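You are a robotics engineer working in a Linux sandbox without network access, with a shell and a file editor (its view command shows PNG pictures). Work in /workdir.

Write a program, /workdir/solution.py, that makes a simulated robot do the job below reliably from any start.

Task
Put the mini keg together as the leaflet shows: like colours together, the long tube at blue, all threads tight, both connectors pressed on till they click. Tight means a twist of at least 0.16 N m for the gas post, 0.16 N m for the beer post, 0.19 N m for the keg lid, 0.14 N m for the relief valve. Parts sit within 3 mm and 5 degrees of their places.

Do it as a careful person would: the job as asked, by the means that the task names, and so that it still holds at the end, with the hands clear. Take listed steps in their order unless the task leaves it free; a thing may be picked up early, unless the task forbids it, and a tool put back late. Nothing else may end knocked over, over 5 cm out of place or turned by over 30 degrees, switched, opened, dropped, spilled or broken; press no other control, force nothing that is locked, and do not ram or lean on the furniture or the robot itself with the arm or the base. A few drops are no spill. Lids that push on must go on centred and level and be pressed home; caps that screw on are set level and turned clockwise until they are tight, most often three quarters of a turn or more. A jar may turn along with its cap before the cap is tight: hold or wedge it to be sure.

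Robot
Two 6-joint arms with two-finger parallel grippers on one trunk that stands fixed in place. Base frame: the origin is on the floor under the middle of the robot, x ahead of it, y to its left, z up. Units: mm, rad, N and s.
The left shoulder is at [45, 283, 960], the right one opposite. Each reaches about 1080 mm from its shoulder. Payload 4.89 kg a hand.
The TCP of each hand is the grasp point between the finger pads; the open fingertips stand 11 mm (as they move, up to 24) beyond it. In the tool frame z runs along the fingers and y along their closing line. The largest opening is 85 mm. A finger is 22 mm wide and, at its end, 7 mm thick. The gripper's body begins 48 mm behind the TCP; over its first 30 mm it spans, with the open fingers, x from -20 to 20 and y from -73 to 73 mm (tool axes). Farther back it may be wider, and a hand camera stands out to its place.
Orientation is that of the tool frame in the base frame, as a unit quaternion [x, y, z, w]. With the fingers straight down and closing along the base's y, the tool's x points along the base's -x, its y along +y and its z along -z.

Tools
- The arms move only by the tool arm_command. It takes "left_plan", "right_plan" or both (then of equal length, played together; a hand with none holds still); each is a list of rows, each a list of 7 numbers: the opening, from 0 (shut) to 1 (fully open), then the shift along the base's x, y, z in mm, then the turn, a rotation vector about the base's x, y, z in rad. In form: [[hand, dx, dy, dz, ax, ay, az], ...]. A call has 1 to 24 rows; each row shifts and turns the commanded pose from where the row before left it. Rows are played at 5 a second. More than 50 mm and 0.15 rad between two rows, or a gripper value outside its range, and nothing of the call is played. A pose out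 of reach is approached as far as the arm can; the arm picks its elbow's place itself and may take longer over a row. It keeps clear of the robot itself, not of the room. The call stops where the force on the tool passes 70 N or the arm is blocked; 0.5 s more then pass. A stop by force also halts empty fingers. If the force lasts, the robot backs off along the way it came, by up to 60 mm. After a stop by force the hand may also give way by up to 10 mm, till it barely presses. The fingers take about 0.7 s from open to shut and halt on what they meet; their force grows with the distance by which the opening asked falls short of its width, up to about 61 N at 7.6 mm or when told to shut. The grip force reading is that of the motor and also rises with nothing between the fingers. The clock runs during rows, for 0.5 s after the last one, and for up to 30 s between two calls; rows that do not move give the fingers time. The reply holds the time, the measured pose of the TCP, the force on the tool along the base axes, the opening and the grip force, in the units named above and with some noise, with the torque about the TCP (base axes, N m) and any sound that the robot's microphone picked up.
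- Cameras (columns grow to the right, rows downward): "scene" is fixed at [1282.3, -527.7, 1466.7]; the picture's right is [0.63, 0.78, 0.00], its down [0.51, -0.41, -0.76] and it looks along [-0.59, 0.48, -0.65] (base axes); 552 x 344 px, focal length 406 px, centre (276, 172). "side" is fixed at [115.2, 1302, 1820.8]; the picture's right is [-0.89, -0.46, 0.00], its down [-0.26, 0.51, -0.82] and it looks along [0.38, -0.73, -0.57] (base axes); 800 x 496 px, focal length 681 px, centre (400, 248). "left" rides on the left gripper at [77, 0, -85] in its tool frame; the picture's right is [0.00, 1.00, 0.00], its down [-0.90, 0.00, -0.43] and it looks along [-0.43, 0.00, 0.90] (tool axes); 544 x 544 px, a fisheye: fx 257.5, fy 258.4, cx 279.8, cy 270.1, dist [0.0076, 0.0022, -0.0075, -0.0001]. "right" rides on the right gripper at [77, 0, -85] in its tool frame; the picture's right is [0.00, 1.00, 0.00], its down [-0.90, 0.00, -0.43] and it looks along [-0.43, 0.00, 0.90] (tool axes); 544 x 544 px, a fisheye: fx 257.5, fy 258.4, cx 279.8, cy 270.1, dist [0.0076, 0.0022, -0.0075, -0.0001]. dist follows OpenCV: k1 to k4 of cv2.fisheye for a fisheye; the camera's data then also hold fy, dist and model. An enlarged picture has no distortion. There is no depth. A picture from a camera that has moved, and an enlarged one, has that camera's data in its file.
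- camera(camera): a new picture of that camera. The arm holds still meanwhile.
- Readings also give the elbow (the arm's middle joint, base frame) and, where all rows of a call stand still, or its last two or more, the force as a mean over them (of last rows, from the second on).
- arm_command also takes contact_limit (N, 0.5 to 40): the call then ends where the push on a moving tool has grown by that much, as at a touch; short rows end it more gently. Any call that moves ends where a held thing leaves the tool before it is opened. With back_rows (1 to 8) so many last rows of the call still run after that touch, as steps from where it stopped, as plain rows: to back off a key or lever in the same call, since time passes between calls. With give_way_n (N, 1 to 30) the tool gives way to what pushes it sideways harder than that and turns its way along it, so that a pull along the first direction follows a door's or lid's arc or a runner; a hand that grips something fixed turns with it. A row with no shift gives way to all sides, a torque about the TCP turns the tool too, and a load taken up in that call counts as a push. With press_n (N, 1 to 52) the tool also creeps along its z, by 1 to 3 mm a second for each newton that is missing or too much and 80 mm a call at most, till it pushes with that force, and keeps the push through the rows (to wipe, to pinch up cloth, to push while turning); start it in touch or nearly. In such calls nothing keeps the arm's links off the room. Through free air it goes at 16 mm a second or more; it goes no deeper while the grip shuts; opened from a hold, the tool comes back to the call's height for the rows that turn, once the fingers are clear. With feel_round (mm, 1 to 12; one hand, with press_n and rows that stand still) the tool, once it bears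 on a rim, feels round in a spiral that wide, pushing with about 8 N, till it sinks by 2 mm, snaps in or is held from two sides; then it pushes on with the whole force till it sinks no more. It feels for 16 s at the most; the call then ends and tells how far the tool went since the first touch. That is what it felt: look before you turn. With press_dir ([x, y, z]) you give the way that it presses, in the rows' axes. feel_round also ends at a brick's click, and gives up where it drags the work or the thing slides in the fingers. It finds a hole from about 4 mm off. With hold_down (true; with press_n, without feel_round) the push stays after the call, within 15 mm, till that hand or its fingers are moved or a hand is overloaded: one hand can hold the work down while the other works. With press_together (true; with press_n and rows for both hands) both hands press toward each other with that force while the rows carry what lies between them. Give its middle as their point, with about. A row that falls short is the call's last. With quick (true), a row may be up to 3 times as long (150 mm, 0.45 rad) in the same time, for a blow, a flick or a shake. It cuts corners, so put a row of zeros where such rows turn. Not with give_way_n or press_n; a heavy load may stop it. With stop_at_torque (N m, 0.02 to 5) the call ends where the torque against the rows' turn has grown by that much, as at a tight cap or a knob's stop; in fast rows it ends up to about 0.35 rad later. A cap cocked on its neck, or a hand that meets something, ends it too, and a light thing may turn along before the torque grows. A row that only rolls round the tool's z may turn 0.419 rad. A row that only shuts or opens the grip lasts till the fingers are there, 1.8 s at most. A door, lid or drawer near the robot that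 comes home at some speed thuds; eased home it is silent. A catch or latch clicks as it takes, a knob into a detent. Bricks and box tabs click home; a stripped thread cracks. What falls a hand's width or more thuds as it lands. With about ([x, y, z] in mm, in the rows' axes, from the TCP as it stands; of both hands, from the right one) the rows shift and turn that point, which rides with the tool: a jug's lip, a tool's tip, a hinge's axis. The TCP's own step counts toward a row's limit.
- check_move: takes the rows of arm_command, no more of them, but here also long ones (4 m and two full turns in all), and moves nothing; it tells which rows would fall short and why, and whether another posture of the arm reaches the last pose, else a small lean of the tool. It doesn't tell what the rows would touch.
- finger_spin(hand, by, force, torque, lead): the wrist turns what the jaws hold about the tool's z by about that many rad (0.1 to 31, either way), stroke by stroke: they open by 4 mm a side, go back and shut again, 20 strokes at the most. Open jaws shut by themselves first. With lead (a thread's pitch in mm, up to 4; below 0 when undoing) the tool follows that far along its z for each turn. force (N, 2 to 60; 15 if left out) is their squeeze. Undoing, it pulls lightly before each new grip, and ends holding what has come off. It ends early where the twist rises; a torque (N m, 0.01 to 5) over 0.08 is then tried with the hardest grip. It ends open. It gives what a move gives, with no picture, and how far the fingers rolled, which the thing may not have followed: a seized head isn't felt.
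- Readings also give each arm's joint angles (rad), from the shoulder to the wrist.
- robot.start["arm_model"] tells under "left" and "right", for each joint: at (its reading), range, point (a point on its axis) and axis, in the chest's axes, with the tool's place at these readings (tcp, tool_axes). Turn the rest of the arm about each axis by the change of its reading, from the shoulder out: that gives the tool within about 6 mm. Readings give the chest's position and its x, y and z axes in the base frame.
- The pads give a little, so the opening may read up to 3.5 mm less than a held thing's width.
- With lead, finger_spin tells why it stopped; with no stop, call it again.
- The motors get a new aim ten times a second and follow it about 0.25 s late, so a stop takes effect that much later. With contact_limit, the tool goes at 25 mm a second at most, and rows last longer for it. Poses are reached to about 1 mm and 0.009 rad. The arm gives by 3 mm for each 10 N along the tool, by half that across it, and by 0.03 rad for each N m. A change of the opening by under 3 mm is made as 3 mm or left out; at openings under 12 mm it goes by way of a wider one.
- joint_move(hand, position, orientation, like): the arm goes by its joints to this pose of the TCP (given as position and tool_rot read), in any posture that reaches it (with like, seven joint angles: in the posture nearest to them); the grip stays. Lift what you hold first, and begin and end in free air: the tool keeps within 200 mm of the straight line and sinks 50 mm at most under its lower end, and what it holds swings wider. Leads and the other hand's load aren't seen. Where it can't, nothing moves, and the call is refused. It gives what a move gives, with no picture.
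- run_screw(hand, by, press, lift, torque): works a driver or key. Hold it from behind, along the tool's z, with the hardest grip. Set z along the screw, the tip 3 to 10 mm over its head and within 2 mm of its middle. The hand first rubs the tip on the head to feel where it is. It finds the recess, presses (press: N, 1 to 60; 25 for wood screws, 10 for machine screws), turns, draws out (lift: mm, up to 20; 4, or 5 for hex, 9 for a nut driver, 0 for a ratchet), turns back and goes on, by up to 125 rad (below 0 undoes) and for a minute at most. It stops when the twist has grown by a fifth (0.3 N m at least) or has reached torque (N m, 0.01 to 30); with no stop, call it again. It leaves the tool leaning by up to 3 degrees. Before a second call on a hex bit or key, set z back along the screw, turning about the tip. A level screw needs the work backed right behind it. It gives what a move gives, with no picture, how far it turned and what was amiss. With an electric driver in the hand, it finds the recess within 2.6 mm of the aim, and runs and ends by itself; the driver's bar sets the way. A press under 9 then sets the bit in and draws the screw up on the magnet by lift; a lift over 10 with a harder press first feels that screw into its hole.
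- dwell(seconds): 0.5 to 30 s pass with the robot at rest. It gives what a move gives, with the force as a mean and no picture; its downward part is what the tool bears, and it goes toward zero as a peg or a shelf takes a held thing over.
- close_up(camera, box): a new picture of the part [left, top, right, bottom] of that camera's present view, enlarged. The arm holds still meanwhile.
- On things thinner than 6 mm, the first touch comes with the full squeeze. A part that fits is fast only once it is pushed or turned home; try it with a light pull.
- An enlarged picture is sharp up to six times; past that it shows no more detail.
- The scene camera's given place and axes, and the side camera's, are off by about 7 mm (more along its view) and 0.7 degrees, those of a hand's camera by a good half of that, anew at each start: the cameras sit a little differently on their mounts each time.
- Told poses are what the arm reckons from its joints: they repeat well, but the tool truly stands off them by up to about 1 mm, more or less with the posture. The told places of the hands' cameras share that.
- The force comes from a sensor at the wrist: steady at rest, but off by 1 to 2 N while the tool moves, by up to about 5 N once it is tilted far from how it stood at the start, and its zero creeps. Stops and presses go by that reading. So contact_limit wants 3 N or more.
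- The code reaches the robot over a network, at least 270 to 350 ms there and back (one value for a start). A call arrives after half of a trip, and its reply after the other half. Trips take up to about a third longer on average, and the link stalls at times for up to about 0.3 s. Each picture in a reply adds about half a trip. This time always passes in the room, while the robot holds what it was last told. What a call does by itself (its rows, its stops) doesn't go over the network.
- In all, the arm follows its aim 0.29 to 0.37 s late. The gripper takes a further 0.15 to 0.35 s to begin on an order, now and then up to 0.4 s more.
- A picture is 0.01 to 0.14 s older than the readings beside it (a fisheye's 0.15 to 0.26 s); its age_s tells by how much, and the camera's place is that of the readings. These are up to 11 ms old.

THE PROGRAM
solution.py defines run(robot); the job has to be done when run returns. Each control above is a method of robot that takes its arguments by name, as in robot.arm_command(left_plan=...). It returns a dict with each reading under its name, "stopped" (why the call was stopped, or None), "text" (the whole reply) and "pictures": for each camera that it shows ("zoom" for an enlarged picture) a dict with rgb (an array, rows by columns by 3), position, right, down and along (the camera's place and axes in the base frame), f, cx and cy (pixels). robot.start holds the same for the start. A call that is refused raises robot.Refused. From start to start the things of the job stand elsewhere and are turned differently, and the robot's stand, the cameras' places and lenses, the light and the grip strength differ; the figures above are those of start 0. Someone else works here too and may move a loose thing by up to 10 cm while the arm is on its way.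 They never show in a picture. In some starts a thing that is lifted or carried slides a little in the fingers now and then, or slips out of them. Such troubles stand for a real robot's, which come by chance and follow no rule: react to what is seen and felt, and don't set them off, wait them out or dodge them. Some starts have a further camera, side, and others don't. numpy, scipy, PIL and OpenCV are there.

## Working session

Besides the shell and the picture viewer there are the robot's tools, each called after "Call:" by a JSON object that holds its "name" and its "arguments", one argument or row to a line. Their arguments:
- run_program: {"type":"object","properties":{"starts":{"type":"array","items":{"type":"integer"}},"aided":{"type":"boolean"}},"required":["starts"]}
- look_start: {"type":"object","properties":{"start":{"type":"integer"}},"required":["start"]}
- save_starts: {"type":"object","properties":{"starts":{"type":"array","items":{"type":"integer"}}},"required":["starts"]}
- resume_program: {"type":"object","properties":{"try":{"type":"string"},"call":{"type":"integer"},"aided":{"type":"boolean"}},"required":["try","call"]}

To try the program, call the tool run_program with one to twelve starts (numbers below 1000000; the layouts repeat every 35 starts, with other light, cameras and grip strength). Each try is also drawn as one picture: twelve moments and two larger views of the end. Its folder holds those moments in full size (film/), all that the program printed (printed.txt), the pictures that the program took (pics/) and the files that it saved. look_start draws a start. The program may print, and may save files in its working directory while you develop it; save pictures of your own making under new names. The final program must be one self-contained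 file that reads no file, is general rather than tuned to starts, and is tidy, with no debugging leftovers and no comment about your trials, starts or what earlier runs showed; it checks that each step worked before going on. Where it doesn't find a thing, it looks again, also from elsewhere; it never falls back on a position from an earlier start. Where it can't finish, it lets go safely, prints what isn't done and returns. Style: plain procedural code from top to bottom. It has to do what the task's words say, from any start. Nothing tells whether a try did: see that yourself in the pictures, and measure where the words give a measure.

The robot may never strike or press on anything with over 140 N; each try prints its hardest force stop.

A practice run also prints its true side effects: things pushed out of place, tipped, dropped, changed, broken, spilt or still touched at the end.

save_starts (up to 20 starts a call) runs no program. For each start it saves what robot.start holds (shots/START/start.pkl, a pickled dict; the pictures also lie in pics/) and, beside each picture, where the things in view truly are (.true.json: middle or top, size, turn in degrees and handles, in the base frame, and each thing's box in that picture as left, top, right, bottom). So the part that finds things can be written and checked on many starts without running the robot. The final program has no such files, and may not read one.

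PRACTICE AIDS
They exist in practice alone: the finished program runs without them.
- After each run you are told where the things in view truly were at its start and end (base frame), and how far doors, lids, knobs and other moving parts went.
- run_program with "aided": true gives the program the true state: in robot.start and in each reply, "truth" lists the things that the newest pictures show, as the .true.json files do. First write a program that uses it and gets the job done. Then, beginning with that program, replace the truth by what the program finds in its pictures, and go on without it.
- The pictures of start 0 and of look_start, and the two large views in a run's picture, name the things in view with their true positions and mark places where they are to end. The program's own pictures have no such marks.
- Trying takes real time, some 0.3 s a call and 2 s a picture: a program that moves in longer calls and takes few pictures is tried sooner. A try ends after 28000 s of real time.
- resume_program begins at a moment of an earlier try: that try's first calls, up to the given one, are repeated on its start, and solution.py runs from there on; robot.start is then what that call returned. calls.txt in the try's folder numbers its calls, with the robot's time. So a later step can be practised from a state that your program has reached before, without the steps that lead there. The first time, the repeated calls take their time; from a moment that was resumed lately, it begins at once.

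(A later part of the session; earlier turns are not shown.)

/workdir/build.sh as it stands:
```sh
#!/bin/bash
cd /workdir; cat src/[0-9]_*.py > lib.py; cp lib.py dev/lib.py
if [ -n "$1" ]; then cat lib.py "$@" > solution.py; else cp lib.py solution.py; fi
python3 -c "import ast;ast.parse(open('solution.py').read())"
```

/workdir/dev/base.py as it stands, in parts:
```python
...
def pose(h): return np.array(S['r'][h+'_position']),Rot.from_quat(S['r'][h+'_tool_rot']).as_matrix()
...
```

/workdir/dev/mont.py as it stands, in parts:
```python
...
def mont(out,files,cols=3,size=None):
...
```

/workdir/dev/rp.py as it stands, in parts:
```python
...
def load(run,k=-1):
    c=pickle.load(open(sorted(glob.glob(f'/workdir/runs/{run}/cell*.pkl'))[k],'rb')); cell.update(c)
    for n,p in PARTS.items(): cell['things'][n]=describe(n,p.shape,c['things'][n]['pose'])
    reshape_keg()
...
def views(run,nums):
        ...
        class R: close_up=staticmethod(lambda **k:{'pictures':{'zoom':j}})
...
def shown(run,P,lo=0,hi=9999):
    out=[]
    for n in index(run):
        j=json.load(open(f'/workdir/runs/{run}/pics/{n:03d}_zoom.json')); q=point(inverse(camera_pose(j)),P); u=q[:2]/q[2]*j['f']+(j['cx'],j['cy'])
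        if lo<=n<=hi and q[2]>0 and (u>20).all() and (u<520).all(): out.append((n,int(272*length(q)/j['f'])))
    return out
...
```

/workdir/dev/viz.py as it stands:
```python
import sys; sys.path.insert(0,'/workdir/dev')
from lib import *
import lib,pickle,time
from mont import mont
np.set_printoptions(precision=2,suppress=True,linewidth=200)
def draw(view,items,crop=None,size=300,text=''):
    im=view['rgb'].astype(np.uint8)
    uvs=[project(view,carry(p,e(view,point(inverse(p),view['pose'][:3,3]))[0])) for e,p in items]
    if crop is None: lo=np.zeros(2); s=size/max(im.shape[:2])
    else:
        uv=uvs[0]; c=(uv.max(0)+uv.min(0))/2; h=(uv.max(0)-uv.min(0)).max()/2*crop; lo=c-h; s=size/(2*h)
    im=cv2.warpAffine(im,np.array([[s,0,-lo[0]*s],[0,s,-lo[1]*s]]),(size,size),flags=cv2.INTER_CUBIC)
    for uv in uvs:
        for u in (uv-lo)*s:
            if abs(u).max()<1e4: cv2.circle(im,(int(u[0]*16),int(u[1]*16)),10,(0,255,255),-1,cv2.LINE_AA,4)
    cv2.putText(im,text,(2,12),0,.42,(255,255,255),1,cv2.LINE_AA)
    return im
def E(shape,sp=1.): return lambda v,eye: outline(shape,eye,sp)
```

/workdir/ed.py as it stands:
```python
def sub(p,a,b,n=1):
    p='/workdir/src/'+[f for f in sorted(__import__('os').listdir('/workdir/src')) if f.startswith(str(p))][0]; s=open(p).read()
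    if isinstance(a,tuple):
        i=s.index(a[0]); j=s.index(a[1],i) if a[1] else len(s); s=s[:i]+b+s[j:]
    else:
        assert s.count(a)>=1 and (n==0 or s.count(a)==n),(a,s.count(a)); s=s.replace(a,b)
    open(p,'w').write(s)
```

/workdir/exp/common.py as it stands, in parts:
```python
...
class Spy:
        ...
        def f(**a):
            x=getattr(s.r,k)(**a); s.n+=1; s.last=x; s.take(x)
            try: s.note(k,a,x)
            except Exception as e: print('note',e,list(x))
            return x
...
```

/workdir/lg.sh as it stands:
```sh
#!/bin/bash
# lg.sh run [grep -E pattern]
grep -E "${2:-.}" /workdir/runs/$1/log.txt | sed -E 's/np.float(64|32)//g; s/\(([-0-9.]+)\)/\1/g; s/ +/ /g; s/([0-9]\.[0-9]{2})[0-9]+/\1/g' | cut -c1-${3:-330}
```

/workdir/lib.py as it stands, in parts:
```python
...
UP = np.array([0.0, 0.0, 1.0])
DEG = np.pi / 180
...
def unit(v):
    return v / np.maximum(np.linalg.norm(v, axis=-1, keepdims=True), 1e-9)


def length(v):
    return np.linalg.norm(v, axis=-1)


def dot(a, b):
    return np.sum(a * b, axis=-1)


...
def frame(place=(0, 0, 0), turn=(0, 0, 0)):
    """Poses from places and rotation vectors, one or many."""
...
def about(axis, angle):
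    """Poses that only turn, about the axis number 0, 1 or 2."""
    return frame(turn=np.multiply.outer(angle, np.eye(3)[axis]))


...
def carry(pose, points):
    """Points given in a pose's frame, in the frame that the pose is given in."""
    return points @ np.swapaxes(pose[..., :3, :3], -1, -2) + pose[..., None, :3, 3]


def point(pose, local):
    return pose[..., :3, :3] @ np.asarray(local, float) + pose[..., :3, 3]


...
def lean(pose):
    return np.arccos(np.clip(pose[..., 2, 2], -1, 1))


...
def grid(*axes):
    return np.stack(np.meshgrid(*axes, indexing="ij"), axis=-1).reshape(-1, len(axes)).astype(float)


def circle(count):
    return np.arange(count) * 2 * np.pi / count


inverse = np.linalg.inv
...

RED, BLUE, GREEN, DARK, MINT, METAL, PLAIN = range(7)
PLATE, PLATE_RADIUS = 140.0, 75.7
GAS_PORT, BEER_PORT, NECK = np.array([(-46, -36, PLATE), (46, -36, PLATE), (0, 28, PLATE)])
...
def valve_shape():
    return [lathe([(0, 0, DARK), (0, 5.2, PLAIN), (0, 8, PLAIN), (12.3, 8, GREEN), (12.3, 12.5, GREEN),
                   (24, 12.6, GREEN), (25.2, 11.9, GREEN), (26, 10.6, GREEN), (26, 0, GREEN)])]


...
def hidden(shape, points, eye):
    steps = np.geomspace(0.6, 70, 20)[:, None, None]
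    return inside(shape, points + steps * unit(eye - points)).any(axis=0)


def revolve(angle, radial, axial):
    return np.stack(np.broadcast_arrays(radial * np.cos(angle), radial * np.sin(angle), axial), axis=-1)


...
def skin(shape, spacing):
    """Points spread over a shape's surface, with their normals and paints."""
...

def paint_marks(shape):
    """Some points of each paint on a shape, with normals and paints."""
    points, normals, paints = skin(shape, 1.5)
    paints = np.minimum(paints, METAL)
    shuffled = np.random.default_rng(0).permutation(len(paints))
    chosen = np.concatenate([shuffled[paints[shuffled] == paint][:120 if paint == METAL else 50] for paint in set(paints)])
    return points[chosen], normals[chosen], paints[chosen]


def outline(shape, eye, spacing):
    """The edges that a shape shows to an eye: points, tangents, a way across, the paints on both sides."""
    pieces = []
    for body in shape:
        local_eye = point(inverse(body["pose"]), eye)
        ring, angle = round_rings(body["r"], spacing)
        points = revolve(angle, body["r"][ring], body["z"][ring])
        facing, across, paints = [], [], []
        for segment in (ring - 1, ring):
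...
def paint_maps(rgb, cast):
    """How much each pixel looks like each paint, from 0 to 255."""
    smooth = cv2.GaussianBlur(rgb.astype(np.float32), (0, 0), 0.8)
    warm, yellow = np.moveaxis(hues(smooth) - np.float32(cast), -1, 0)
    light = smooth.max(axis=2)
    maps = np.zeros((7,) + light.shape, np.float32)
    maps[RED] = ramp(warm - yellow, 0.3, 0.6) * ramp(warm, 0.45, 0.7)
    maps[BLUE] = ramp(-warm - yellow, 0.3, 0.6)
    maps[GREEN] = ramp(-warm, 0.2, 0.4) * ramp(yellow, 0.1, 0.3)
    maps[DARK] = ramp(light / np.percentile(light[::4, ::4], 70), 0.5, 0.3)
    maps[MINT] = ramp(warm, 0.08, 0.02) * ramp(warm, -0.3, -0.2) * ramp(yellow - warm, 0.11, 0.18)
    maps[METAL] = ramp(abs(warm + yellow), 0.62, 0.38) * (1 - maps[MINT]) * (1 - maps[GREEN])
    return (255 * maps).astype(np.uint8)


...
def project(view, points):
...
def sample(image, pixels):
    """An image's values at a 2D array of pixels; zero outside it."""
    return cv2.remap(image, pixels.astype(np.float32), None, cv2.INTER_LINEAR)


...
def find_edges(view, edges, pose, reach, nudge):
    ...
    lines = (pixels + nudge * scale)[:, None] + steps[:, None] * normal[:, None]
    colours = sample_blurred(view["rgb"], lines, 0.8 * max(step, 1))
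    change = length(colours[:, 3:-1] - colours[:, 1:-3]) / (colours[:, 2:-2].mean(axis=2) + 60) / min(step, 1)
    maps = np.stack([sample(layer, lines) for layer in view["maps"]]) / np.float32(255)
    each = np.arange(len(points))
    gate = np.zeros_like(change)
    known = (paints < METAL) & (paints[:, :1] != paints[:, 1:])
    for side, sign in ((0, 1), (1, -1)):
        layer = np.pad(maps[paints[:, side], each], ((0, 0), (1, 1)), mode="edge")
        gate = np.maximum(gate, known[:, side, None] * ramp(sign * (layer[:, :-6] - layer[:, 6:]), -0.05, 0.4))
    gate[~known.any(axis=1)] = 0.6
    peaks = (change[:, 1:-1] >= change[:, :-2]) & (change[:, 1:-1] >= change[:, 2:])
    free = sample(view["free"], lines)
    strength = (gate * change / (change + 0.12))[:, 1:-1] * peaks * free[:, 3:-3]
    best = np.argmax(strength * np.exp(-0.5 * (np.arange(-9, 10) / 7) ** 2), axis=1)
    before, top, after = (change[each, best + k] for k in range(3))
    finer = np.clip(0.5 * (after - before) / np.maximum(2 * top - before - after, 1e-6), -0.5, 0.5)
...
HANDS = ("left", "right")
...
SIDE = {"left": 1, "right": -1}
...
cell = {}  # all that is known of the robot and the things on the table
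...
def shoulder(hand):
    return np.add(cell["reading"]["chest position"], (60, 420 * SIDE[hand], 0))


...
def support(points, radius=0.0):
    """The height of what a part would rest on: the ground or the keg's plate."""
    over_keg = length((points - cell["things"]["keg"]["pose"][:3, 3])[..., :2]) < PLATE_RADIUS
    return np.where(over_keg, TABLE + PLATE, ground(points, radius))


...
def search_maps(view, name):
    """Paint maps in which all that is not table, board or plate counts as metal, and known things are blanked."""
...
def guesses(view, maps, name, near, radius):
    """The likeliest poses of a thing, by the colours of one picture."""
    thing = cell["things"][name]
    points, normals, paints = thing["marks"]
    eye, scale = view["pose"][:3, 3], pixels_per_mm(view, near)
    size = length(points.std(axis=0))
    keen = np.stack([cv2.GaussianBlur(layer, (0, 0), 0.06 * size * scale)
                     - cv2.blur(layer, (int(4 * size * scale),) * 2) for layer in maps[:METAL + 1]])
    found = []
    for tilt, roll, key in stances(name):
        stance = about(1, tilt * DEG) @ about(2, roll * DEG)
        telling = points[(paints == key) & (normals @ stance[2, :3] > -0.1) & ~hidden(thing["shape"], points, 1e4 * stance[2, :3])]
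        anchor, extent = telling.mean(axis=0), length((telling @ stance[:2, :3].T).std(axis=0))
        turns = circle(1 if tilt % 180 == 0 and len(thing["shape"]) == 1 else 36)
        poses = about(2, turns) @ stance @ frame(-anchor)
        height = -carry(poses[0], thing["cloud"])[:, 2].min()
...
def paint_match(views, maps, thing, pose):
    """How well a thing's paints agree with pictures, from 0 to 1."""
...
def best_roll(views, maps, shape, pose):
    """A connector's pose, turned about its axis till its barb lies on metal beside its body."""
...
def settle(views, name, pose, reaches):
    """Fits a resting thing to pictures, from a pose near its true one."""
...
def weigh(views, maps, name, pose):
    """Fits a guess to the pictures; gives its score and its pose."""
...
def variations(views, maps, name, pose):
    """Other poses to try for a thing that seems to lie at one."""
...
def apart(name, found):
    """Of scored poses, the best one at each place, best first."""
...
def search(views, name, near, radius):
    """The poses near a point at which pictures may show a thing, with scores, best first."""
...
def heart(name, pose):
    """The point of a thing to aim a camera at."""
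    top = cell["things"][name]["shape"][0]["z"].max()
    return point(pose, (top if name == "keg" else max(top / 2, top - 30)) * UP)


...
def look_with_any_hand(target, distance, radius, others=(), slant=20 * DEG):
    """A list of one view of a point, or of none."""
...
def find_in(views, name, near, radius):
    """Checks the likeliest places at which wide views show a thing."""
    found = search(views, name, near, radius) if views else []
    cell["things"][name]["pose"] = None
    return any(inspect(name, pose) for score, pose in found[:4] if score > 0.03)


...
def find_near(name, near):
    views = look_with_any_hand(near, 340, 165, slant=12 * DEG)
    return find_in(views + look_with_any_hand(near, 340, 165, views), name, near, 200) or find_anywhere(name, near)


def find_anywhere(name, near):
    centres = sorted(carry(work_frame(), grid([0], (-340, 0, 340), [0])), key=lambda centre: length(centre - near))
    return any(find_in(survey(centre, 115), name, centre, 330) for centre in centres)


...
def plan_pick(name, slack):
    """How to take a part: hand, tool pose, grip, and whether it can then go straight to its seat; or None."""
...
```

```bash
cd /workdir && python3 - <<'EOF'
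from ed import sub
sub(4,('def variations(','def apart('),'''def variations(views, maps, name, pose):
    """Other poses to try for a thing that seems to lie at one."""
    thing = cell["things"][name]
    points, _, paints = thing["marks"]
    if thing["kind"] == "connector":
        return [best_roll(views, maps, thing["shape"], pose)]
    if name == "lid":
        return frame(pose[:3, 3] + revolve(circle(6), 9, 0))
    if thing["kind"] in ("post", "valve"):
        pivot, height, changes = points[paints < DARK].mean(axis=0) * UP, 13, grid([0], [0], [0], circle(10))
    elif abs(pose[2, 2]) < 0.9:
        pivot, height = thing["shape"][0]["z"].max() / 2 * UP, 5
        changes = (grid(np.arange(-12, 13, 4), (-2, 2), [0], (0, np.pi)) if name == "long tube"
                   else grid((-5, 0, 5), [0], [0], (-0.2, 0.2, np.pi - 0.2, np.pi + 0.2)))
    else:
        return []
    centre = point(pose, pivot)
    level = frame((*centre[:2], support(centre) + height), np.arctan2(pose[1, 2], pose[0, 2]) * UP)
    return level @ frame(changes[:, :3]) @ about(2, changes[:, 3]) @ about(1, np.pi / 2) @ frame(-pivot)


''')
sub(4,'''    for _, pose in found[:3]:
        found += [weigh(views, maps, name, other) for other in variations(views, maps, name, pose)]
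''','''    for score, pose in found[:3]:
        if score > 0.2 * found[0][0]:
            found += [weigh(views, maps, name, other) for other in variations(views, maps, name, pose)]
''')
EOF
./build.sh exp/common.py; cat > dev/t1.py <<'EOF'
from rp import *
ims=[]
for n,run,pairs,P in (('long tube','033_start76',[(205,208),(214,216),(249,251)],[738,-256,754]),('long tube','033_start84',[(162,164),(166,168),(170,173)],[882,-239,753]),('long tube','033_start73',[(178,180),(182,185),(187,189)],[831,-113,745]),
   ('valve','033_start79',[(610,612),(622,625),(637,639),(690,692)],[1004,-265,753])):
    load(run); P=np.array(P,float); th=cell['things'][n]; th['pose']=None
    for pr in pairs:
        V=views(run,pr); t=time.time()
        F=search(V,n,P,200); p,m=settle(V,n,F[0][1],(1.5,.7)); h=th['shape'][0]['z'].max()/2
        print(run,pr,round(time.time()-t,1),[round(float(s),2) for s,_ in F[:3]],round(m,2),point(p,h*UP)-P,p[:3,2])
        ims.append(draw(V[0],[(E(th['shape'],2),p)] if F else [],None,300,str(pr)))
if os.path.exists('/workdir/pics/m.png'): os.remove('/workdir/pics/m.png')
mont('/workdir/pics/m.png',ims,5)
EOF
cd dev; export OMP_NUM_THREADS=1 OPENBLAS_NUM_THREADS=1; python3 t1.py
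```

```text
033_start76 (205, 208) 1.7 [0.28, 0.05, 0.04] 0.34 [-1.61  1.55 -1.59] [-1.    0.09  0.02]
033_start76 (214, 216) 1.3 [0.2, 0.06, 0.03] 0.25 [-1.59  2.1   3.4 ] [-0.99  0.12  0.08]
033_start76 (249, 251) 1.8 [0.19, 0.03, 0.02] 0.3 [-1.43  1.07 -3.06] [-0.99  0.1   0.02]
033_start84 (162, 164) 1.1 [0.25, 0.07, 0.02] 0.32 [ 2.56  0.69 -0.86] [0.11 0.99 0.  ]
033_start84 (166, 168) 2.1 [0.25, 0.12, 0.06] 0.36 [ 1.99  0.43 -0.88] [ 0.11  0.99 -0.  ]
033_start84 (170, 173) 1.9 [0.2, 0.05, 0.04] 0.3 [ 2.03  0.34 -0.59] [ 0.11  0.99 -0.  ]
033_start73 (178, 180) 1.1 [0.18, 0.04, 0.01] 0.33 [-1.26  0.16 -1.28] [-0.78 -0.63  0.02]
033_start73 (182, 185) 2.6 [0.28, 0.17, 0.12] 0.38 [-1.06  0.71 -1.49] [-0.77 -0.63  0.02]
033_start73 (187, 189) 1.3 [0.2, 0.04, 0.01] 0.3 [-2.03  0.77 -1.83] [-0.77 -0.63  0.01]
033_start79 (610, 612) 0.6 [0.09] 0.3 [-0.69  0.65 -1.17] [-0.95  0.31 -0.01]
033_start79 (622, 625) 0.6 [0.11] 0.33 [-0.45  0.25 -0.48] [-0.95  0.32 -0.04]
033_start79 (637, 639) 0.6 [0.09] 0.31 [-0.59  0.7  -0.66] [-0.95  0.31  0.  ]
033_start79 (690, 692) 0.6 [0.09] 0.31 [-0.51  0.83 -1.03] [-0.95  0.31  0.  ]
```

View /workdir/pics/m.png

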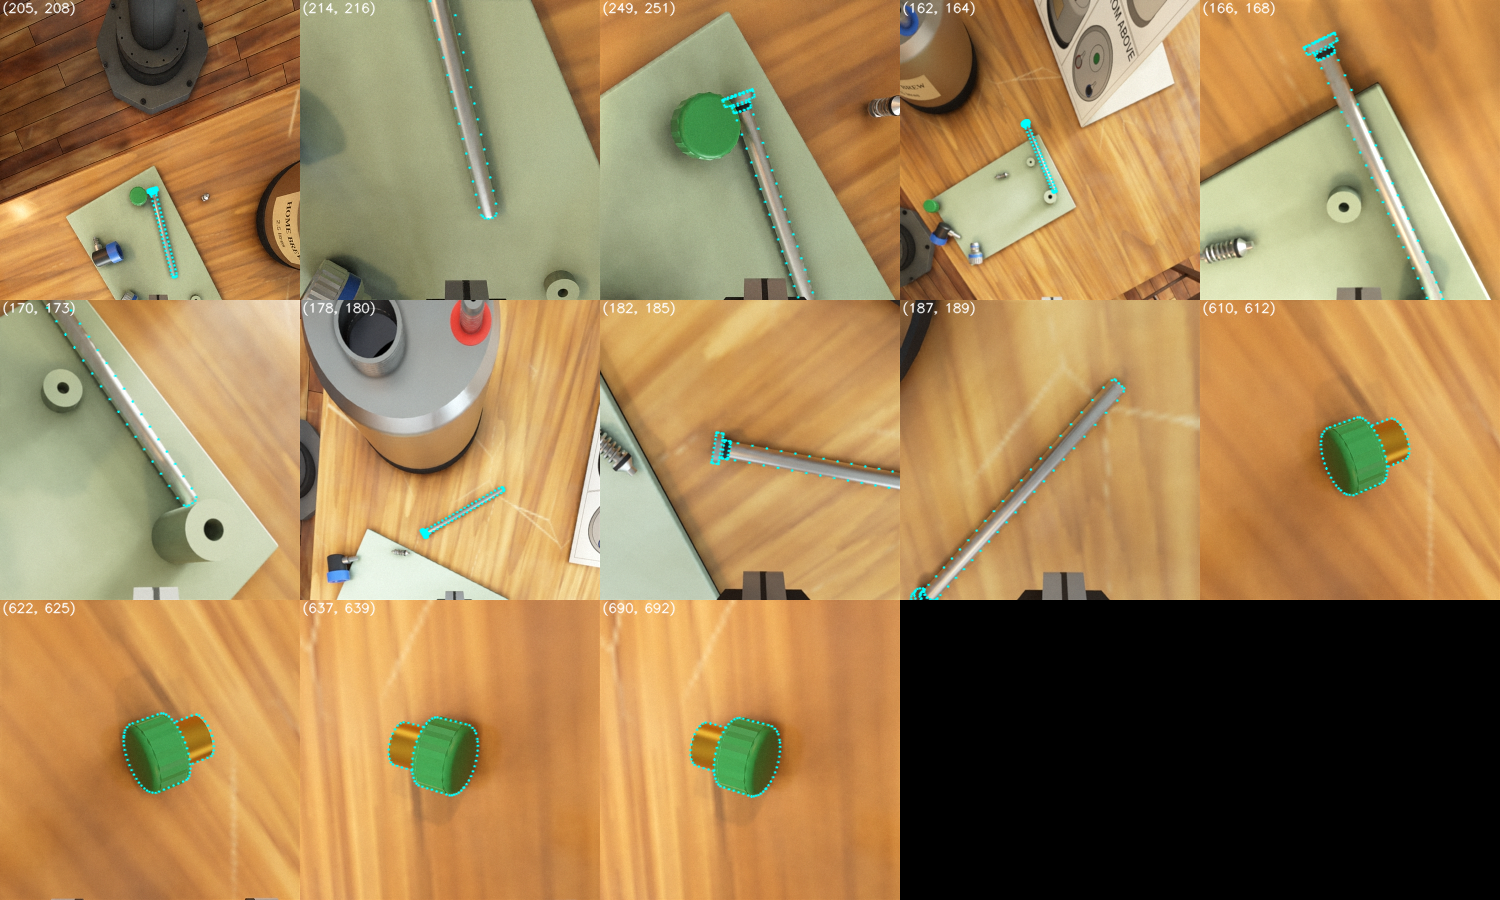

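```bash
cd /workdir && cat > dev/t2.py <<'EOF'
from rp import *
n='valve'; run='033_start79'; load(run); P=np.array([1004,-265,753.]); th=cell['things'][n]; th['pose']=None
V=views(run,(610,612)); F=search(V,n,P,200); p=F[0][1]
pts,nr,pa=th['marks']
for v in V:
    M=search_maps(v,n); eye=point(inverse(p),v['pose'][:3,3]); px=project(v,carry(p,pts))[None]
    w=np.maximum(dot(nr,unit(eye-pts)),0)*~hidden(th['shape'],pts,eye)
    for k in set(pa): print(k,(pa==k).sum(),w[pa==k].sum().round(1),(np.sum(sample(M[k],px)[0][pa==k]*w[pa==k])/(w[pa==k].sum()+1e-9)).round(2))
print(paint_match(V,[search_maps(v,n) for v in V],th,p))
EOF
cd dev; export OMP_NUM_THREADS=1 OPENBLAS_NUM_THREADS=1; python3 t2.py
```

```text
2 50 12.9 0.7
3 46 0.0 0.0
5 120 23.4 0.1
2 50 7.9 0.96
3 46 1.2 0.0
5 120 31.8 0.12
0.28766751398966883
```

```bash
cd /workdir && python3 - <<'EOF'
from ed import sub
sub(1,'RED, BLUE, GREEN, DARK, MINT, METAL, PLAIN = range(7)','RED, BLUE, GREEN, DARK, MINT, METAL, PLAIN, BRASS = range(8)')
sub(1,'(0, 5.2, PLAIN), (0, 8, PLAIN), (12.3, 8, GREEN)','(0, 5.2, BRASS), (0, 8, BRASS), (12.3, 8, GREEN)')
sub(1,('def paint_marks(','def outline('),'''def paint_marks(shape):
    """Some points of each paint on a shape, with normals and paints. Brass is left out, as it looks like the table."""
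    points, normals, paints = skin(shape, 1.5)
    paints[paints == PLAIN] = METAL
    shuffled = np.random.default_rng(0).permutation(len(paints))
    chosen = np.concatenate([shuffled[paints[shuffled] == paint][:120 if paint == METAL else 50] for paint in range(METAL + 1)])
    return points[chosen], normals[chosen], paints[chosen]


''')
sub(2,'maps = np.zeros((7,) + light.shape, np.float32)','maps = np.zeros((METAL + 1,) + light.shape, np.float32)')
sub(2,'layer = np.pad(maps[paints[:, side], each]','layer = np.pad(maps[np.minimum(paints[:, side], METAL), each]')
sub(4,'for layer in maps[:METAL + 1]])','for layer in maps])')
EOF
grep -n '"maps"\]' src/*.py exp/common.py; ./build.sh exp/common.py; cd dev; export OMP_NUM_THREADS=1 OPENBLAS_NUM_THREADS=1; python3 t1.py | tail -5
cat > t3.py <<'EOF'
from rp import *
for run,P in (('033_start70',[744,30,903]),('033_start86',[716,-91,904])):
    print(run,shown(run,np.array(P,float),540))
EOF
python3 t3.py; cd ..; cat src/7_seat.py
```

```text
src/2_fit.py:93:    maps = np.stack([sample(layer, lines) for layer in view["maps"]]) / np.float32(255)
src/4_find.py:136:    maps = view["maps"] / np.float32(255)
033_start73 (187, 189) 1.2 [0.2, 0.04, 0.01] 0.3 [-2.03  0.77 -1.83] [-0.77 -0.63  0.01]
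033_start79 (610, 612) 0.5 [0.22] 0.3 [-0.7   0.65 -1.17] [-0.95  0.31 -0.  ]
033_start79 (622, 625) 0.5 [0.27] 0.33 [-0.9   0.34 -0.5 ] [-0.95  0.31 -0.  ]
033_start79 (637, 639) 0.5 [0.21] 0.31 [-0.59  0.71 -0.66] [-0.95  0.31  0.  ]
033_start79 (690, 692) 0.6 [0.22] 0.31 [-0.5   0.83 -1.04] [-0.95  0.31  0.  ]
033_start70 [(543, 68), (549, 96), (551, 92), (553, 96), (555, 92), (558, 96), (560, 92), (563, 235), (565, 254), (571, 170), (651, 96), (653, 96), (655, 248), (657, 218)]
033_start86 [(540, 130), (554, 79), (579, 114), (594, 95), (633, 97), (672, 55), (674, 52), (680, 99), (683, 101), (686, 100), (690, 100), (693, 99), (696, 100), (700, 226), (702, 233), (707, 165), (782, 83), (784, 101), (786, 233), (788, 215), (790, 150)]


# ---------------------------------------------------------------- setting the parts on their seats

def sight_keg(hand, spot, shape):
    """Measures where the keg stands, by the hand that is over a spot of it; tells whether it is seen.

    After a doubt the keg is looked for afresh, so the next time a fainter match will do.
    """
    keg = cell["things"]["keg"]
    views = [snapshot(hand, point(keg["pose"], spot), 40), snapshot(hand, heart("keg", keg["pose"]), 80)]
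    spread = np.array([3, 3, 0.15, 1e-4, 1e-4, 0.03])
    pose, match = fit(views, shape_edges(shape, 1.2), keg["pose"], spot, spread, (4, 2, 1, 0.6))
    print("  keg", round(match, 2), point(pose, spot) - point(keg["pose"], spot))  # DEBUG
    [keep("seat", view, shape, pose) for view in views]  # DEBUG
    if match < 0.15 * 0.8 ** cell["keg_doubts"]:
        cell["keg_doubts"] += 1
        return False
    keg["pose"], cell["keg_doubts"] = pose, 0
    return True


def held_height(hand, name):
    return (tool_pose(hand) @ cell["things"][name]["grip"])[2, 3] - seat_pose(name, 0)[2, 3]


def tool_over_seat(name, tool, height):
    """The tool pose, near a given one, that holds a part upright at a height over its port."""
    grip = cell["things"][name]["grip"]
    pose = tool @ grip
    upright = frame(turn=unit(np.cross(pose[:3, 2], UP)) * lean(pose)) @ pose
    upright[:3, 3] = seat_pose(name, height)[:3, 3]
    return upright @ inverse(grip)


def lower_in(hand, name):
    """Lowers a part as far as seat and fingers allow, trying round about if it catches; tells whether it is in.

    The first post is kept just over its thread, to drop onto it: a jolt would topple the poppet beside it.
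    """
    thing, part = cell["things"][name], PARTS[name]
    cap, gently = thing["kind"] not in ("tube", "poppet"), name == "gas post"
    heights = np.arange(part.deep, part.loose - 3.1, -0.5)
    tools = shifted(tool_pose(hand), np.outer(heights - held_height(hand, name), UP))
    free = ball_clearance(hand, tools, hand_balls(thing["width"]), obstacles(hand), False) > 2.2
    lowest = part.deep if gently else heights[max(np.argmin(np.append(free, False)) - 1, 0)]
    entered = max(lowest, part.mouth - 8) if thing["kind"] == "tube" else lowest
    height = part.mouth + 3
    offsets = np.pad(revolve(3 * circle(8), 1.0 if cap else 1.4, 0), ((1, 1), (0, 0)))
    for number, offset in enumerate(offsets, 1):
        steer(hand, thing["grip"][:3, 3], seat_pose(name, height)[:3, 3] + offset)
        stopped = nudge(hand, (entered - held_height(hand, name)) * UP, speed=1.2, contact_limit=4)
        if not stopped and entered > lowest:
            axis = (tool_pose(hand) @ thing["grip"])[:3, 2]
            nudge(hand, (lowest - held_height(hand, name)) * axis, speed=3, contact_limit=8)
        if cap and held_height(hand, name) > part.safe and (not gently or number == len(offsets)):
            play(hand, np.zeros((2, 6)), press_n=5, press_dir=[0, 0, -1], feel_round=2.5)
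        height = held_height(hand, name)
        print("  lowered", name, bool(stopped), round(lowest, 1), (tool_pose(hand) @ thing["grip"])[:3, 3] - seat_pose(name, 0)[:3, 3], round(lean(tool_pose(hand) @ thing["grip"]) / DEG, 1))  # DEBUG
        if not holds(hand, thing["width"]):
            return False
        if height < part.safe or (thing["kind"] == "tube" and height < entered):
            return height < part.safe
        nudge(hand, 3 * UP)
        height += 3
    return False


def line_up(hand, name):
    """Carries a held part over its seat and sets it upright there; tells whether that worked.

    The grip is measured on both sides of the seat, so that no edge behind the part is taken for one of its own.
    """
    thing, hover = cell["things"][name], PARTS[name].mouth + 25
    for _ in range(3):
        price, tool = setting(hand, name, held_grip(name), obstacles(hand))
        print("  setting", round(price, 1), grip_tilt(thing["grip"]) / DEG)  # DEBUG
        if price == np.inf:
            return False
        planned, views = tool_over_seat(name, tool, hover), []
        aside = np.copysign(22, dot(tool[:3, 1], tool_pose(hand)[:3, 3] - tool[:3, 3])) * tool[:3, 1]
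        for shift in (aside, -aside):
            arrived = travel(hand, shifted(planned, shift), rest=2)
            if not holds(hand, thing["width"]):
                return False
            if arrived:
                views.append(grip_view(hand, name))
        if not views or not measure_grip(name, views):
            return False
        upright = tool_over_seat(name, tool, hover)
        if length(turn_between(planned, upright)) < 3 * DEG and abs(upright[2, 3] - planned[2, 3]) < 2:
            return not move(hand, upright, speed=10)
    return False


def set_on_seat(hand, name):
    """Lines a held part up with its seat and lowers it in; tells whether it went in."""
    part = PARTS[name]
    if not line_up(hand, name):
        return False
    nudge(hand, -18 * UP, speed=5, rest=2, contact_limit=5)
    seen = sight_keg(hand, part.port + min(part.mouth, 28) * UP, cell["things"]["keg"]["shape"])
    if seen and lower_in(hand, name):
        return True
    nudge(hand, (part.mouth + 25 - held_height(hand, name)) * UP, speed=5)
    if not seen:
        find_keg_again()
    return False


def find_keg_again():
    keg = cell["things"]["keg"]
    keg["last seen"] = keg["pose"]
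    if not find_again("keg", keg["pose"]):
        keg["pose"] = keg["last seen"]
        raise GivingUp("the keg cannot be found")


def keg_with(name, pose):
    """The keg's shape with a part on it."""
    keg = cell["things"]["keg"]
    return keg["shape"] + [dict(body, pose=inverse(keg["pose"]) @ pose @ body["pose"]) for body in PARTS[name].shape]


def find_barb(views, shape, pose):
    """Turns a connector about its axis till its barb lies where the pictures show it."""
    def edges(_, eye):
        columns = outline(shape[1:], eye, 0.8)
        seen = ~hidden(shape[:1], columns[0], eye)
        return [column[seen] for column in columns]

    poses = pose @ about(2, circle(180))
    return poses[edge_scores(views, edges, poses, 1.5, 200).argmax()]


def see_on_seat(name, trials, seated):
    """Measures a part on the keg from two sides; gives its pose, or None. All poses are in the keg's frame."""
    thing, keg = cell["things"][name], cell["things"]["keg"]
    for _ in range(3):
        thing["pose"] = keg["pose"] @ trials[-1]
        target = seat_pose(name, max(PARTS[name].loose + thing["shape"][0]["z"].max() - 25, 12))[:3, 3]
        views = look_with_any_hand(target, 200, 55, slant=40 * DEG)
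        views += look_with_any_hand(target, 200, 55, views, slant=30 * DEG)
        bare = [dict(view, free=view["free"].copy()) for view in views]
        for view in bare:
            cloud = carry(seated, thing["cloud"])
            blot(view["free"], view, carry(keg["pose"], cloud[cloud[:, 2] > PLATE]), 2, 0)
        spread = np.array([3, 3, 1, 1e-4, 1e-4, 0.03])
        keg_pose, keg_match = fit(bare, shape_edges(keg["shape"], 1.2), keg["pose"], PARTS[name].port, spread, (6, 3, 1.2, 0.6))
        if keg_match > 0.2:
            break
        print("  KEG LOST", round(keg_match, 2))  # DEBUG
        find_keg_again()

    def edges(_, eye):
        columns = outline(thing["shape"], eye, 0.8)
        seen = ~hidden(keg["shape"], carry(seated, columns[0]), point(seated, eye))
        return [column[seen] for column in columns]

    spread = np.array([1, 1, 4, 0.08, 0.08, 0.2])
    fits = [fit(views, edges, keg_pose @ trial, heart(name, np.eye(4)), spread, (3, 1.5, 0.7)) for trial in trials]
    pose, match = max(fits, key=lambda found: found[1])
    if thing["kind"] == "connector":
        pose, match = fit(views, edges, find_barb(views, thing["shape"], pose), heart(name, np.eye(4)), spread, (1, 0.7))
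    on_keg = inverse(keg_pose) @ pose
    print("  on seat", name, round(keg_match, 2), keg_pose[:3, 3] - keg["pose"][:3, 3], round(match, 2), on_keg[:3, 3] - PARTS[name].port, round(lean(pose) / DEG, 1), (turn_between(np.eye(4), on_keg)[2] / DEG).round(1))  # DEBUG
    [keep("on " + name, view, thing["shape"], pose) for view in views]  # DEBUG
    tell(cell["robot"], name)  # DEBUG
    keg["pose"] = shifted(keg_pose, (keg["pose"][2, 3] - keg_pose[2, 3]) * UP)
    thing["pose"] = keg["pose"] @ on_keg
    return on_keg if match > 0.185 * thing["clarity"] else None
```

```bash
cd /workdir && cat > dev/t3.py <<'EOF'
from rp import *
ims=[];n='lid'
for run,pairs,P in (('033_start70',[(651,653),(549,551),(553,555)],[744,30,903]),('033_start86',[(782,784),(680,683),(693,696)],[716,-91,904])):
    load(run); th=cell['things'][n]; top=heart('keg',cell['things']['keg']['pose'])
    for pr in pairs:
        V=views(run,pr); t=time.time()
        spots = grid(*[np.arange(-63, 64, 14)] * 2, [18])
        trials = frame(top + spots[length(spots) < 70])[:, None] @ about(0, np.array((0, np.pi))) @ frame(-10 * UP)
        F=sorted((settle(V,n,tr,(8,4,2)) for tr in trials.reshape(-1,4,4)),key=lambda f:-f[1])
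        G=sorted((settle(V,n,p,(3,1.5,.7)) for p,_ in F[:10]),key=lambda f:-f[1])
        print(run,pr,round(time.time()-t,1),np.array([f[1] for f in F[:8]]),np.array([f[1] for f in G[:8]]),point(G[0][0],15*UP)-P,lean(G[0][0])/DEG)
        ims+=[draw(v,[(E(th['shape'],2),G[0][0])],None,300,str(pr)) for v in V]
if os.path.exists('/workdir/pics/m.png'): os.remove('/workdir/pics/m.png')
mont('/workdir/pics/m.png',ims,6)
EOF
cd dev; export OMP_NUM_THREADS=1 OPENBLAS_NUM_THREADS=1; python3 t3.py
```

```text
033_start70 (651, 653) 5.6 [0.27 0.14 0.1  0.09 0.09 0.08 0.08 0.08] [0.28 0.16 0.11 0.1  0.1  0.09 0.09 0.08] [ 1.01 -0.07  1.19] 20.223811673029925
033_start70 (549, 551) 5.5 [0.25 0.17 0.17 0.14 0.12 0.12 0.12 0.09] [0.25 0.25 0.17 0.15 0.14 0.13 0.12 0.1 ] [ 0.58 -0.12 -0.08] 19.723953499197627
033_start70 (553, 555) 5.8 [0.17 0.16 0.15 0.11 0.1  0.1  0.09 0.09] [0.27 0.19 0.17 0.17 0.15 0.11 0.1  0.1 ] [ 0.83 -0.27  0.4 ] 19.602366790215697
033_start86 (782, 784) 5.9 [0.35 0.29 0.21 0.13 0.12 0.11 0.09 0.09] [0.35 0.35 0.21 0.16 0.14 0.12 0.11 0.09] [-0.86 -0.43 -0.57] 21.83027715783255
033_start86 (680, 683) 6.0 [0.28 0.11 0.11 0.11 0.1  0.1  0.1  0.09] [0.27 0.13 0.12 0.11 0.11 0.11 0.1  0.1 ] [0.77 1.   0.22] 21.18408648332924
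033_start86 (693, 696) 6.3 [0.28 0.11 0.11 0.11 0.09 0.09 0.09 0.09] [0.26 0.18 0.11 0.1  0.1  0.1  0.1  0.1 ] [ 0.62  0.89 -0.18] 21.064137528997527
```

View /workdir/pics/m.png

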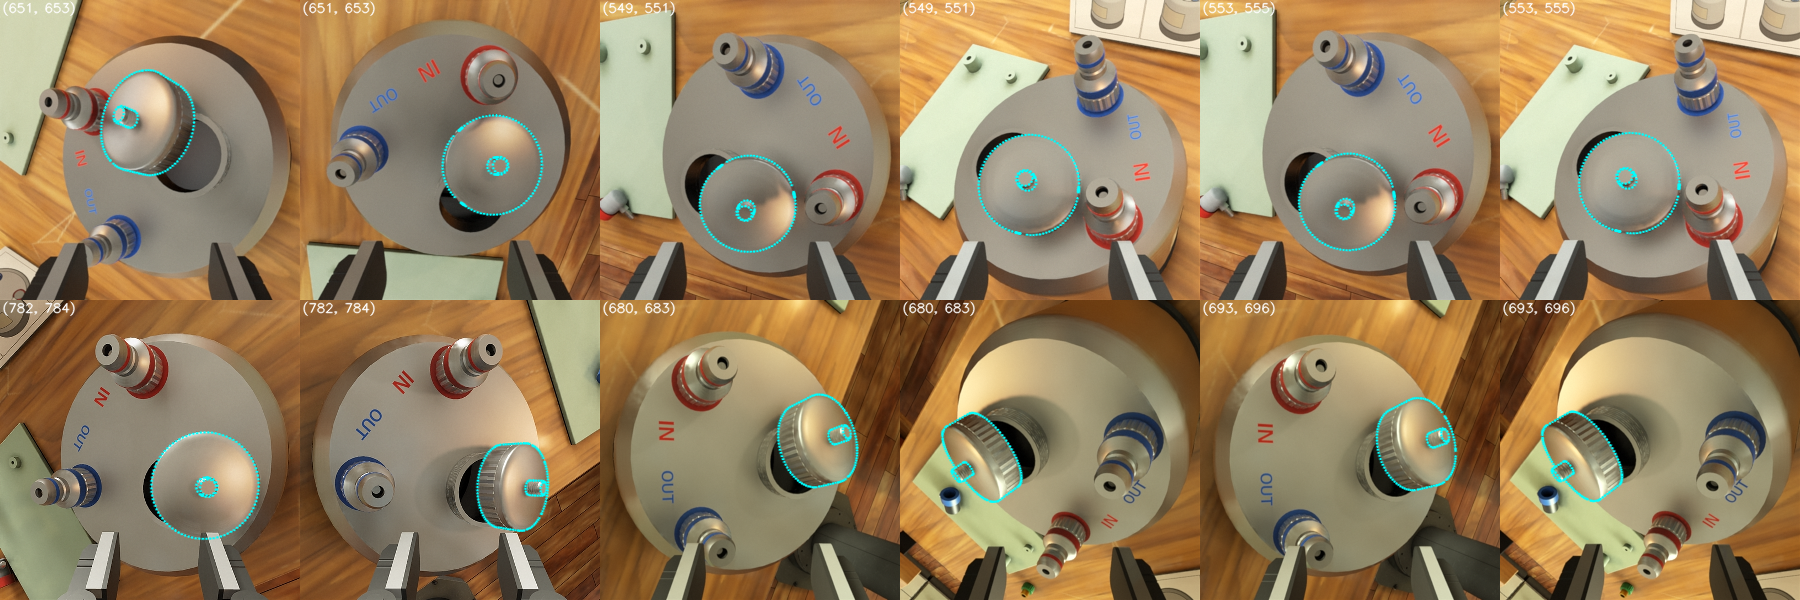

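```bash
cd /workdir && python3 - <<'EOF'
from ed import sub
sub(4,('def find_near(','def find_anywhere('),'''def find_near(name, near):
    if name == "lid" and find_lid_on_keg(near):
        return True
    views = look_with_any_hand(near, 340, 165, slant=12 * DEG)
    return find_in(views + look_with_any_hand(near, 340, 165, views), name, near, 200) or find_anywhere(name, near)


def find_lid_on_keg(near):
    """Looks on top of the keg for a lid that fell near it. There it leans on the neck, and its colour tells nothing."""
    thing, keg = cell["things"]["lid"], cell["things"]["keg"]["pose"]
    if length((near - keg[:3, 3])[:2]) > 140:
        return False
    views = look_with_any_hand(heart("keg", keg), 200, 95)
    views += look_with_any_hand(heart("keg", keg), 200, 95, views)
    spots = grid(*[np.arange(-66, 67, 12)] * 2, [PLATE])
    spots = spots[length(spots[:, :2]) < 72]
    leans = np.cross(UP, unit(spots - NECK)) * 0.3 * (length(spots - NECK) < 52)[:, None]
    trials = [keg @ frame(spots + 18 * UP, leans) @ about(0, flip) @ frame(-10 * UP) for flip in (0, np.pi)]
    rough = sorted((settle(views, "lid", trial, (8, 4, 2)) for trial in np.concatenate(trials)), key=lambda found: -found[1])
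    pose, match = max((settle(views, "lid", pose, (3, 1.5, 0.7)) for pose, _ in rough[:10]), key=lambda found: found[1])
    print("  lid on keg", round(match, 2), pose[:3, 3], lean(pose) / DEG)  # DEBUG
    if match > 0.2:
        thing["pose"] = thing["last seen"] = pose
    return match > 0.2


''')
EOF
./build.sh exp/common.py; cat > dev/t3.py <<'EOF'
from rp import *
n='lid'
for run,pairs,P in (('033_start70',[(651,653),(549,551),(553,555)],[744,30,903]),('033_start86',[(782,784),(680,683),(693,696)],[716,-91,904])):
    load(run); th=cell['things'][n]; top=heart('keg',cell['things']['keg']['pose']); R=cell['reading']
    neg=[k for k,r in shown(run,top,0,530) if 75<r<110]
    print(neg)
    for pr in pairs+[tuple(neg[:2]),tuple(neg[-2:])]:
        V=views(run,pr); it=iter(V); lib.look_with_any_hand=lambda *a,**k:[next(it)]
        ok=find_lid_on_keg(top); print(run,pr,ok)
        if ok and pr==pairs[0]:
            cell['reading']=R
            for h in HANDS:
                R[h+'_position']=shoulder(h)+(380,20*SIDE[h],150); R[h+'_tool_rot']=[0,1,0,0]
            p=plan_pick(n,10) or plan_pick(n,4); print('  plan',p and (p[0],p[2]['tilt']/DEG,p[3],p[1][:3,1],p[1][:3,2]))
EOF
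cd dev; export OMP_NUM_THREADS=1 OPENBLAS_NUM_THREADS=1; python3 t3.py
```

```text
Traceback (most recent call last):
  File "/workdir/dev/t3.py", line 4, in <module>
    load(run); th=cell['things'][n]; top=heart('keg',cell['things']['keg']['pose']); R=cell['reading']
                                                                                       ~~~~^^^^^^^^^^^
KeyError: 'reading'
```

```bash
cd /workdir/dev && sed -i "s/R=cell\['reading'\]/R={'chest position':[0,0,960]}/" t3.py && export OMP_NUM_THREADS=1 OPENBLAS_NUM_THREADS=1; python3 t3.py
```

```text
[45, 109, 121, 124, 332, 334, 343, 412, 426, 469, 527]
  lid on keg 0.28 [745.71  35.06 890.13] 20.205187010641897
033_start70 (651, 653) True
  plan ('left', np.float64(0.0), True, array([ 0.99, -0.13, -0.  ]), array([ 0.05,  0.34, -0.94]))
  lid on keg 0.25 [745.33  34.87 888.81] 19.681373431640363
033_start70 (549, 551) True
  lid on keg 0.27 [745.62  34.69 889.3 ] 19.607262855290887
033_start70 (553, 555) True
  lid on keg 0.11 [757.24  61.07 890.28] 43.71813513665961
033_start70 (45, 109) False
  lid on keg 0.2 [741.99  61.73 903.55] 11.527508315123331
033_start70 (469, 527) False
[45, 47, 287, 290, 394, 396]
  lid on keg 0.35 [717.28 -86.28 889.5 ] 21.830061653004567
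033_start86 (782, 784) True
  plan ('right', np.float64(0.0), True, array([-0.8 ,  0.59,  0.1 ]), array([ 0.14,  0.34, -0.93]))
  lid on keg 0.27 [718.81 -84.96 890.24] 21.200784463859573
033_start86 (680, 683) True
  lid on keg 0.27 [718.59 -85.07 889.83] 21.11853124117836
033_start86 (693, 696) True
  lid on keg 0.12 [718.73 -89.98 884.37] 45.74019130428941
033_start86 (45, 47) False
  lid on keg 0.28 [770.24 -20.9  900.94] 16.787438662988457
033_start86 (394, 396) True
```

```bash
cd /workdir/dev && cat > t4.py <<'EOF'
from rp import *
for run in ('033_start70','033_start86','033_start88','033_start75','033_start93','032_start50','032_start52'):
    load(run); top=heart('keg',cell['things']['keg']['pose'])
    neg=[k for k,r in shown(run,top,0,530) if 75<r<110 and length(np.array(json.load(open(f'/workdir/runs/{run}/pics/{k:03d}_zoom.json'))['position'])-top)>185]
    prs=[(a,b) for a,b in zip(neg,neg[1:]) if b-a<4]
    for pr in prs[-2:]:
        V=views(run,pr); it=iter(V); lib.look_with_any_hand=lambda *a,**k:[next(it)]
        print(run,pr,end=''); find_lid_on_keg(top)
EOF
export OMP_NUM_THREADS=1 OPENBLAS_NUM_THREADS=1; python3 t4.py
```

```text
033_start70 (121, 124)  lid on keg 0.1 [747.87  31.85 900.5 ] 30.145924952560883
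033_start70 (332, 334)  lid on keg 0.11 [736.34 108.56 883.43] 31.778299541439893
033_start86 (287, 290)  lid on keg 0.1 [723.5  -73.27 871.42] 38.219301301329935
033_start86 (394, 396)  lid on keg 0.28 [770.24 -20.9  900.94] 16.787438662988457
033_start88 (48, 51)  lid on keg 0.11 [708.38 -25.26 889.99] 49.29304181134452
033_start88 (330, 332)  lid on keg 0.1 [733.09 -24.24 914.97] 37.24369253066154
033_start75 (258, 260)  lid on keg 0.21 [754.34 141.24 906.96] 39.93264808361215
033_start75 (438, 440)  lid on keg 0.1 [773.62  75.57 908.47] 40.19325645350192
033_start93 (43, 46)  lid on keg 0.1 [ 585.22 -530.77  885.85] 25.65800959430769
033_start93 (459, 461)  lid on keg 0.12 [ 519.8  -473.53  880.07] 14.913269287032573
032_start50 (139, 141)  lid on keg 0.12 [768.19 121.59 891.23] 29.352781859278256
032_start50 (495, 497)  lid on keg 0.1 [761.32 113.42 880.7 ] 21.10135143488539
032_start52 (477, 479)  lid on keg 0.24 [761.83  -8.32 900.22] 112.75502858568757
032_start52 (521, 523)  lid on keg 0.22 [737.72  -4.46 891.39] 29.053328325657148
```

```bash
cd /workdir && ./lg.sh 033_start88 '.' 170 | tail -22; cat src/8_fasten.py
```

```text
 inspect beer poppet [0.21] 0.29 [ 936.24 -305.85 744.82] -0.2
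 plan right 55 9.4 2.8 True
 still there beer poppet 0.38 1.0 [-0.07 -0.05 -0.05]
 gripped beer poppet 9.3 [1.7, 2.6, 3.8] [0.52 0.3 0.61]
 in hand beer poppet 0.31 0.31 [0.37 0.01 0.26] [-0.11 0.02 -0.15] 0.0
 HELD TRUE [-0.35 -1.71 -0.11] tilt 90 89.9
 setting 2.3 54.85
 FORCED DROPPED beer poppet [ 667. -122. 940.]
 SET FAILED
 SET FAILED
 DROPPED
beer poppet 195 469.3
 inspect beer poppet [0.11, 0.05, 0.05] 0.16 [513. 79.19 743.5 ] -4.5
 inspect beer poppet [0.1, 0.05, 0.05] 0.2 [488.13 34.46 750.74] 3.2
 inspect beer poppet [0.07, 0.06, 0.04] 0.19 [567.2 411.29 747.17] -2.3
 inspect keg [0.27, 0.09, 0.04] 0.32 [750.55 -20.01 880.18] 2.4
 inspect valve [0.36] 0.43 [ 724.43 -278.57 761.67] -0.1
 inspect beer post [0.35] 0.41 [ 812.75 -169.05 752.88] -1.0
 inspect beer connector [0.24, 0.03] 0.3 [ 674.82 -314.13 762.63] -1.3
 inspect beer poppet [0.16, 0.0] 0.32 [ 763.34 -115.13 745.32] 0.6
 SHOVE beer poppet inf [-0.5 -0.87 0. ]
Stopped: the beer poppet lies where no hand can grip it. Not done: gas poppet, beer poppet, gas post, beer post, lid, valve, gas connector, beer connector.


# ---------------------------------------------------------------- fastening

# A threaded part's width, the height of the fingertips on it, its lead, and the twist in N m that counts as tight.
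THREADS = {"post": (27.4, 3.5, 1.5, 0.16), "lid": (57.8, 5, 2.0, 0.19), "valve": (25.2, 12, 1.25, 0.14)}


def reach_from_above(name, opening, tips, yaws, turn=0.0):
    """Brings a hand straight down round a part on its seat, till the fingertips are so far over the part's lower end.

    Of the yaws, it takes the one that leaves the wrist most room for a turn. Gives the hand, or None.
    """
    thing, part = cell["things"][name], PARTS[name]
    height = thing["pose"][2, 3] - seat_pose(name, 0)[2, 3]
    top = thing["shape"][0]["z"].max()
    tools = seat_pose(name, height + top + 10 + fingertip(opening)) @ about(2, yaws) @ DOWNWARD
    middle = frame(tools[0, :3, 3]) @ DOWNWARD
    hand = min(HANDS, key=lambda side: strain(side, middle) + 1e-4 * length(middle[:3, 3] - tool_pose(side)[:3, 3]))
    rolls = abs(posture(hand, np.stack([tools, tools @ about(2, -turn)]))[0][..., 3])
    cell["opening"][hand] = opening
    if not travel(hand, tools[np.argmin(np.maximum(rolls[0] + 0.2, rolls[1]))], rest=2):
        return None
    if not sight_keg(hand, part.port + (height + top / 2) * UP, keg_with(name, thing["pose"])):
        return None
    steer(hand, fingertip(opening) * UP, seat_pose(name, height + top + 6)[:3, 3])
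    sinking = fingertip(max(opening - 14, 0)) - fingertip(opening)
    if nudge(hand, (tips + sinking - top - 6) * UP, speed=4, contact_limit=6):
        back_off(hand)
        return None
    return hand


def push_home(name):
    """Pushes a tube that sticks in its port down with the shut fingers."""
    hand = reach_from_above(name, 0, cell["things"][name]["shape"][0]["z"].max() + 3, circle(12))
    if hand:
        nudge(hand, -40 * UP, speed=2, contact_limit=5)
        play(hand, np.zeros((10, 6)), press_n=25)
        back_off(hand)


def twist(hand):
    """The torque, in N m, with which something resists a clockwise turn of the tool."""
    return cell["reading"][hand + "_wrist_torque"][2]


def screw_down(name, loose):
    """Tightens a part, after running it down its thread if it is loose; tells whether the twist was reached.

    While it tightens, the hand also presses the keg onto the table, so that it cannot turn along.
    """
    width, tips, lead, tight = THREADS[cell["things"][name]["kind"]]
    hand = reach_from_above(name, width + 14, tips, circle(12))
    if hand is None:
        return False
    if loose:
        cell["reading"] = cell["robot"].finger_spin(hand=hand, by=25, lead=lead)
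        cell["aim"][hand] = tool_pose(hand)
        tell(cell["robot"], name)  # DEBUG
    tool = tool_pose(hand)
    move(hand, tool @ about(2, -1 - posture(hand, tool)[0][3]), rest=2)
    idle, degrees, rising = twist(hand), 1, False
    set_jaws(hand, width - 12)
    play(hand, np.zeros((8, 6)), press_n=12, hold_down=True)
    for count in range(50):
        steps = [np.append(np.zeros(3), -DEG * UP)] * degrees + [np.zeros(6)] * 2
        stopped = play(hand, steps, **({"stop_at_torque": 1.5 * tight} if degrees > 1 else {}))
        reached = twist(hand) - idle
        enough = reached > 1.7 * tight
        if (enough and degrees == 0) or posture(hand, tool_pose(hand))[0][3] > 2.7:
            break
        if stopped:
            play(hand, np.zeros((8, 6)), press_n=12, hold_down=True)
        rising = rising or stopped or reached > tight
        degrees = 0 if enough else 1 if rising or count < 2 else 8
    print("  twist", name, round(reached, 2), count)  # DEBUG
    cell["aim"][hand] = tool_pose(hand)
    back_off(hand)
    return reached > 1.4 * tight


def press_on(name, yaw, forces=(15, 28, 38, 45, 52)):
    """Turns a connector's barb to where the leaflet shows it and presses it ever harder; tells whether it clicked."""
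    hand = reach_from_above(name, 39, 15.5, yaw + np.array([-0.5, 0.5]) * np.pi, -yaw)
    if hand is None:
        return False
    set_jaws(hand, 13)
    tool = tool_pose(hand)
    turned = frame(tool[:3, 3], -yaw * UP) @ frame(-tool[:3, 3]) @ tool
    move(hand, turned, rest=1)
    cell["things"][name]["pose"] = tool_pose(hand) @ inverse(tool) @ cell["things"][name]["pose"]
    clicked = False
    for force in forces:
        if clicked or length(turn_between(tool_pose(hand), turned)) > 2.5 * DEG:
            break
        play(hand, np.zeros((12, 6)), press_n=force)
        clicked = heard("snap") or heard("click")
        print("  pressed", force, clicked)  # DEBUG
    back_off(hand)
    return clicked
```

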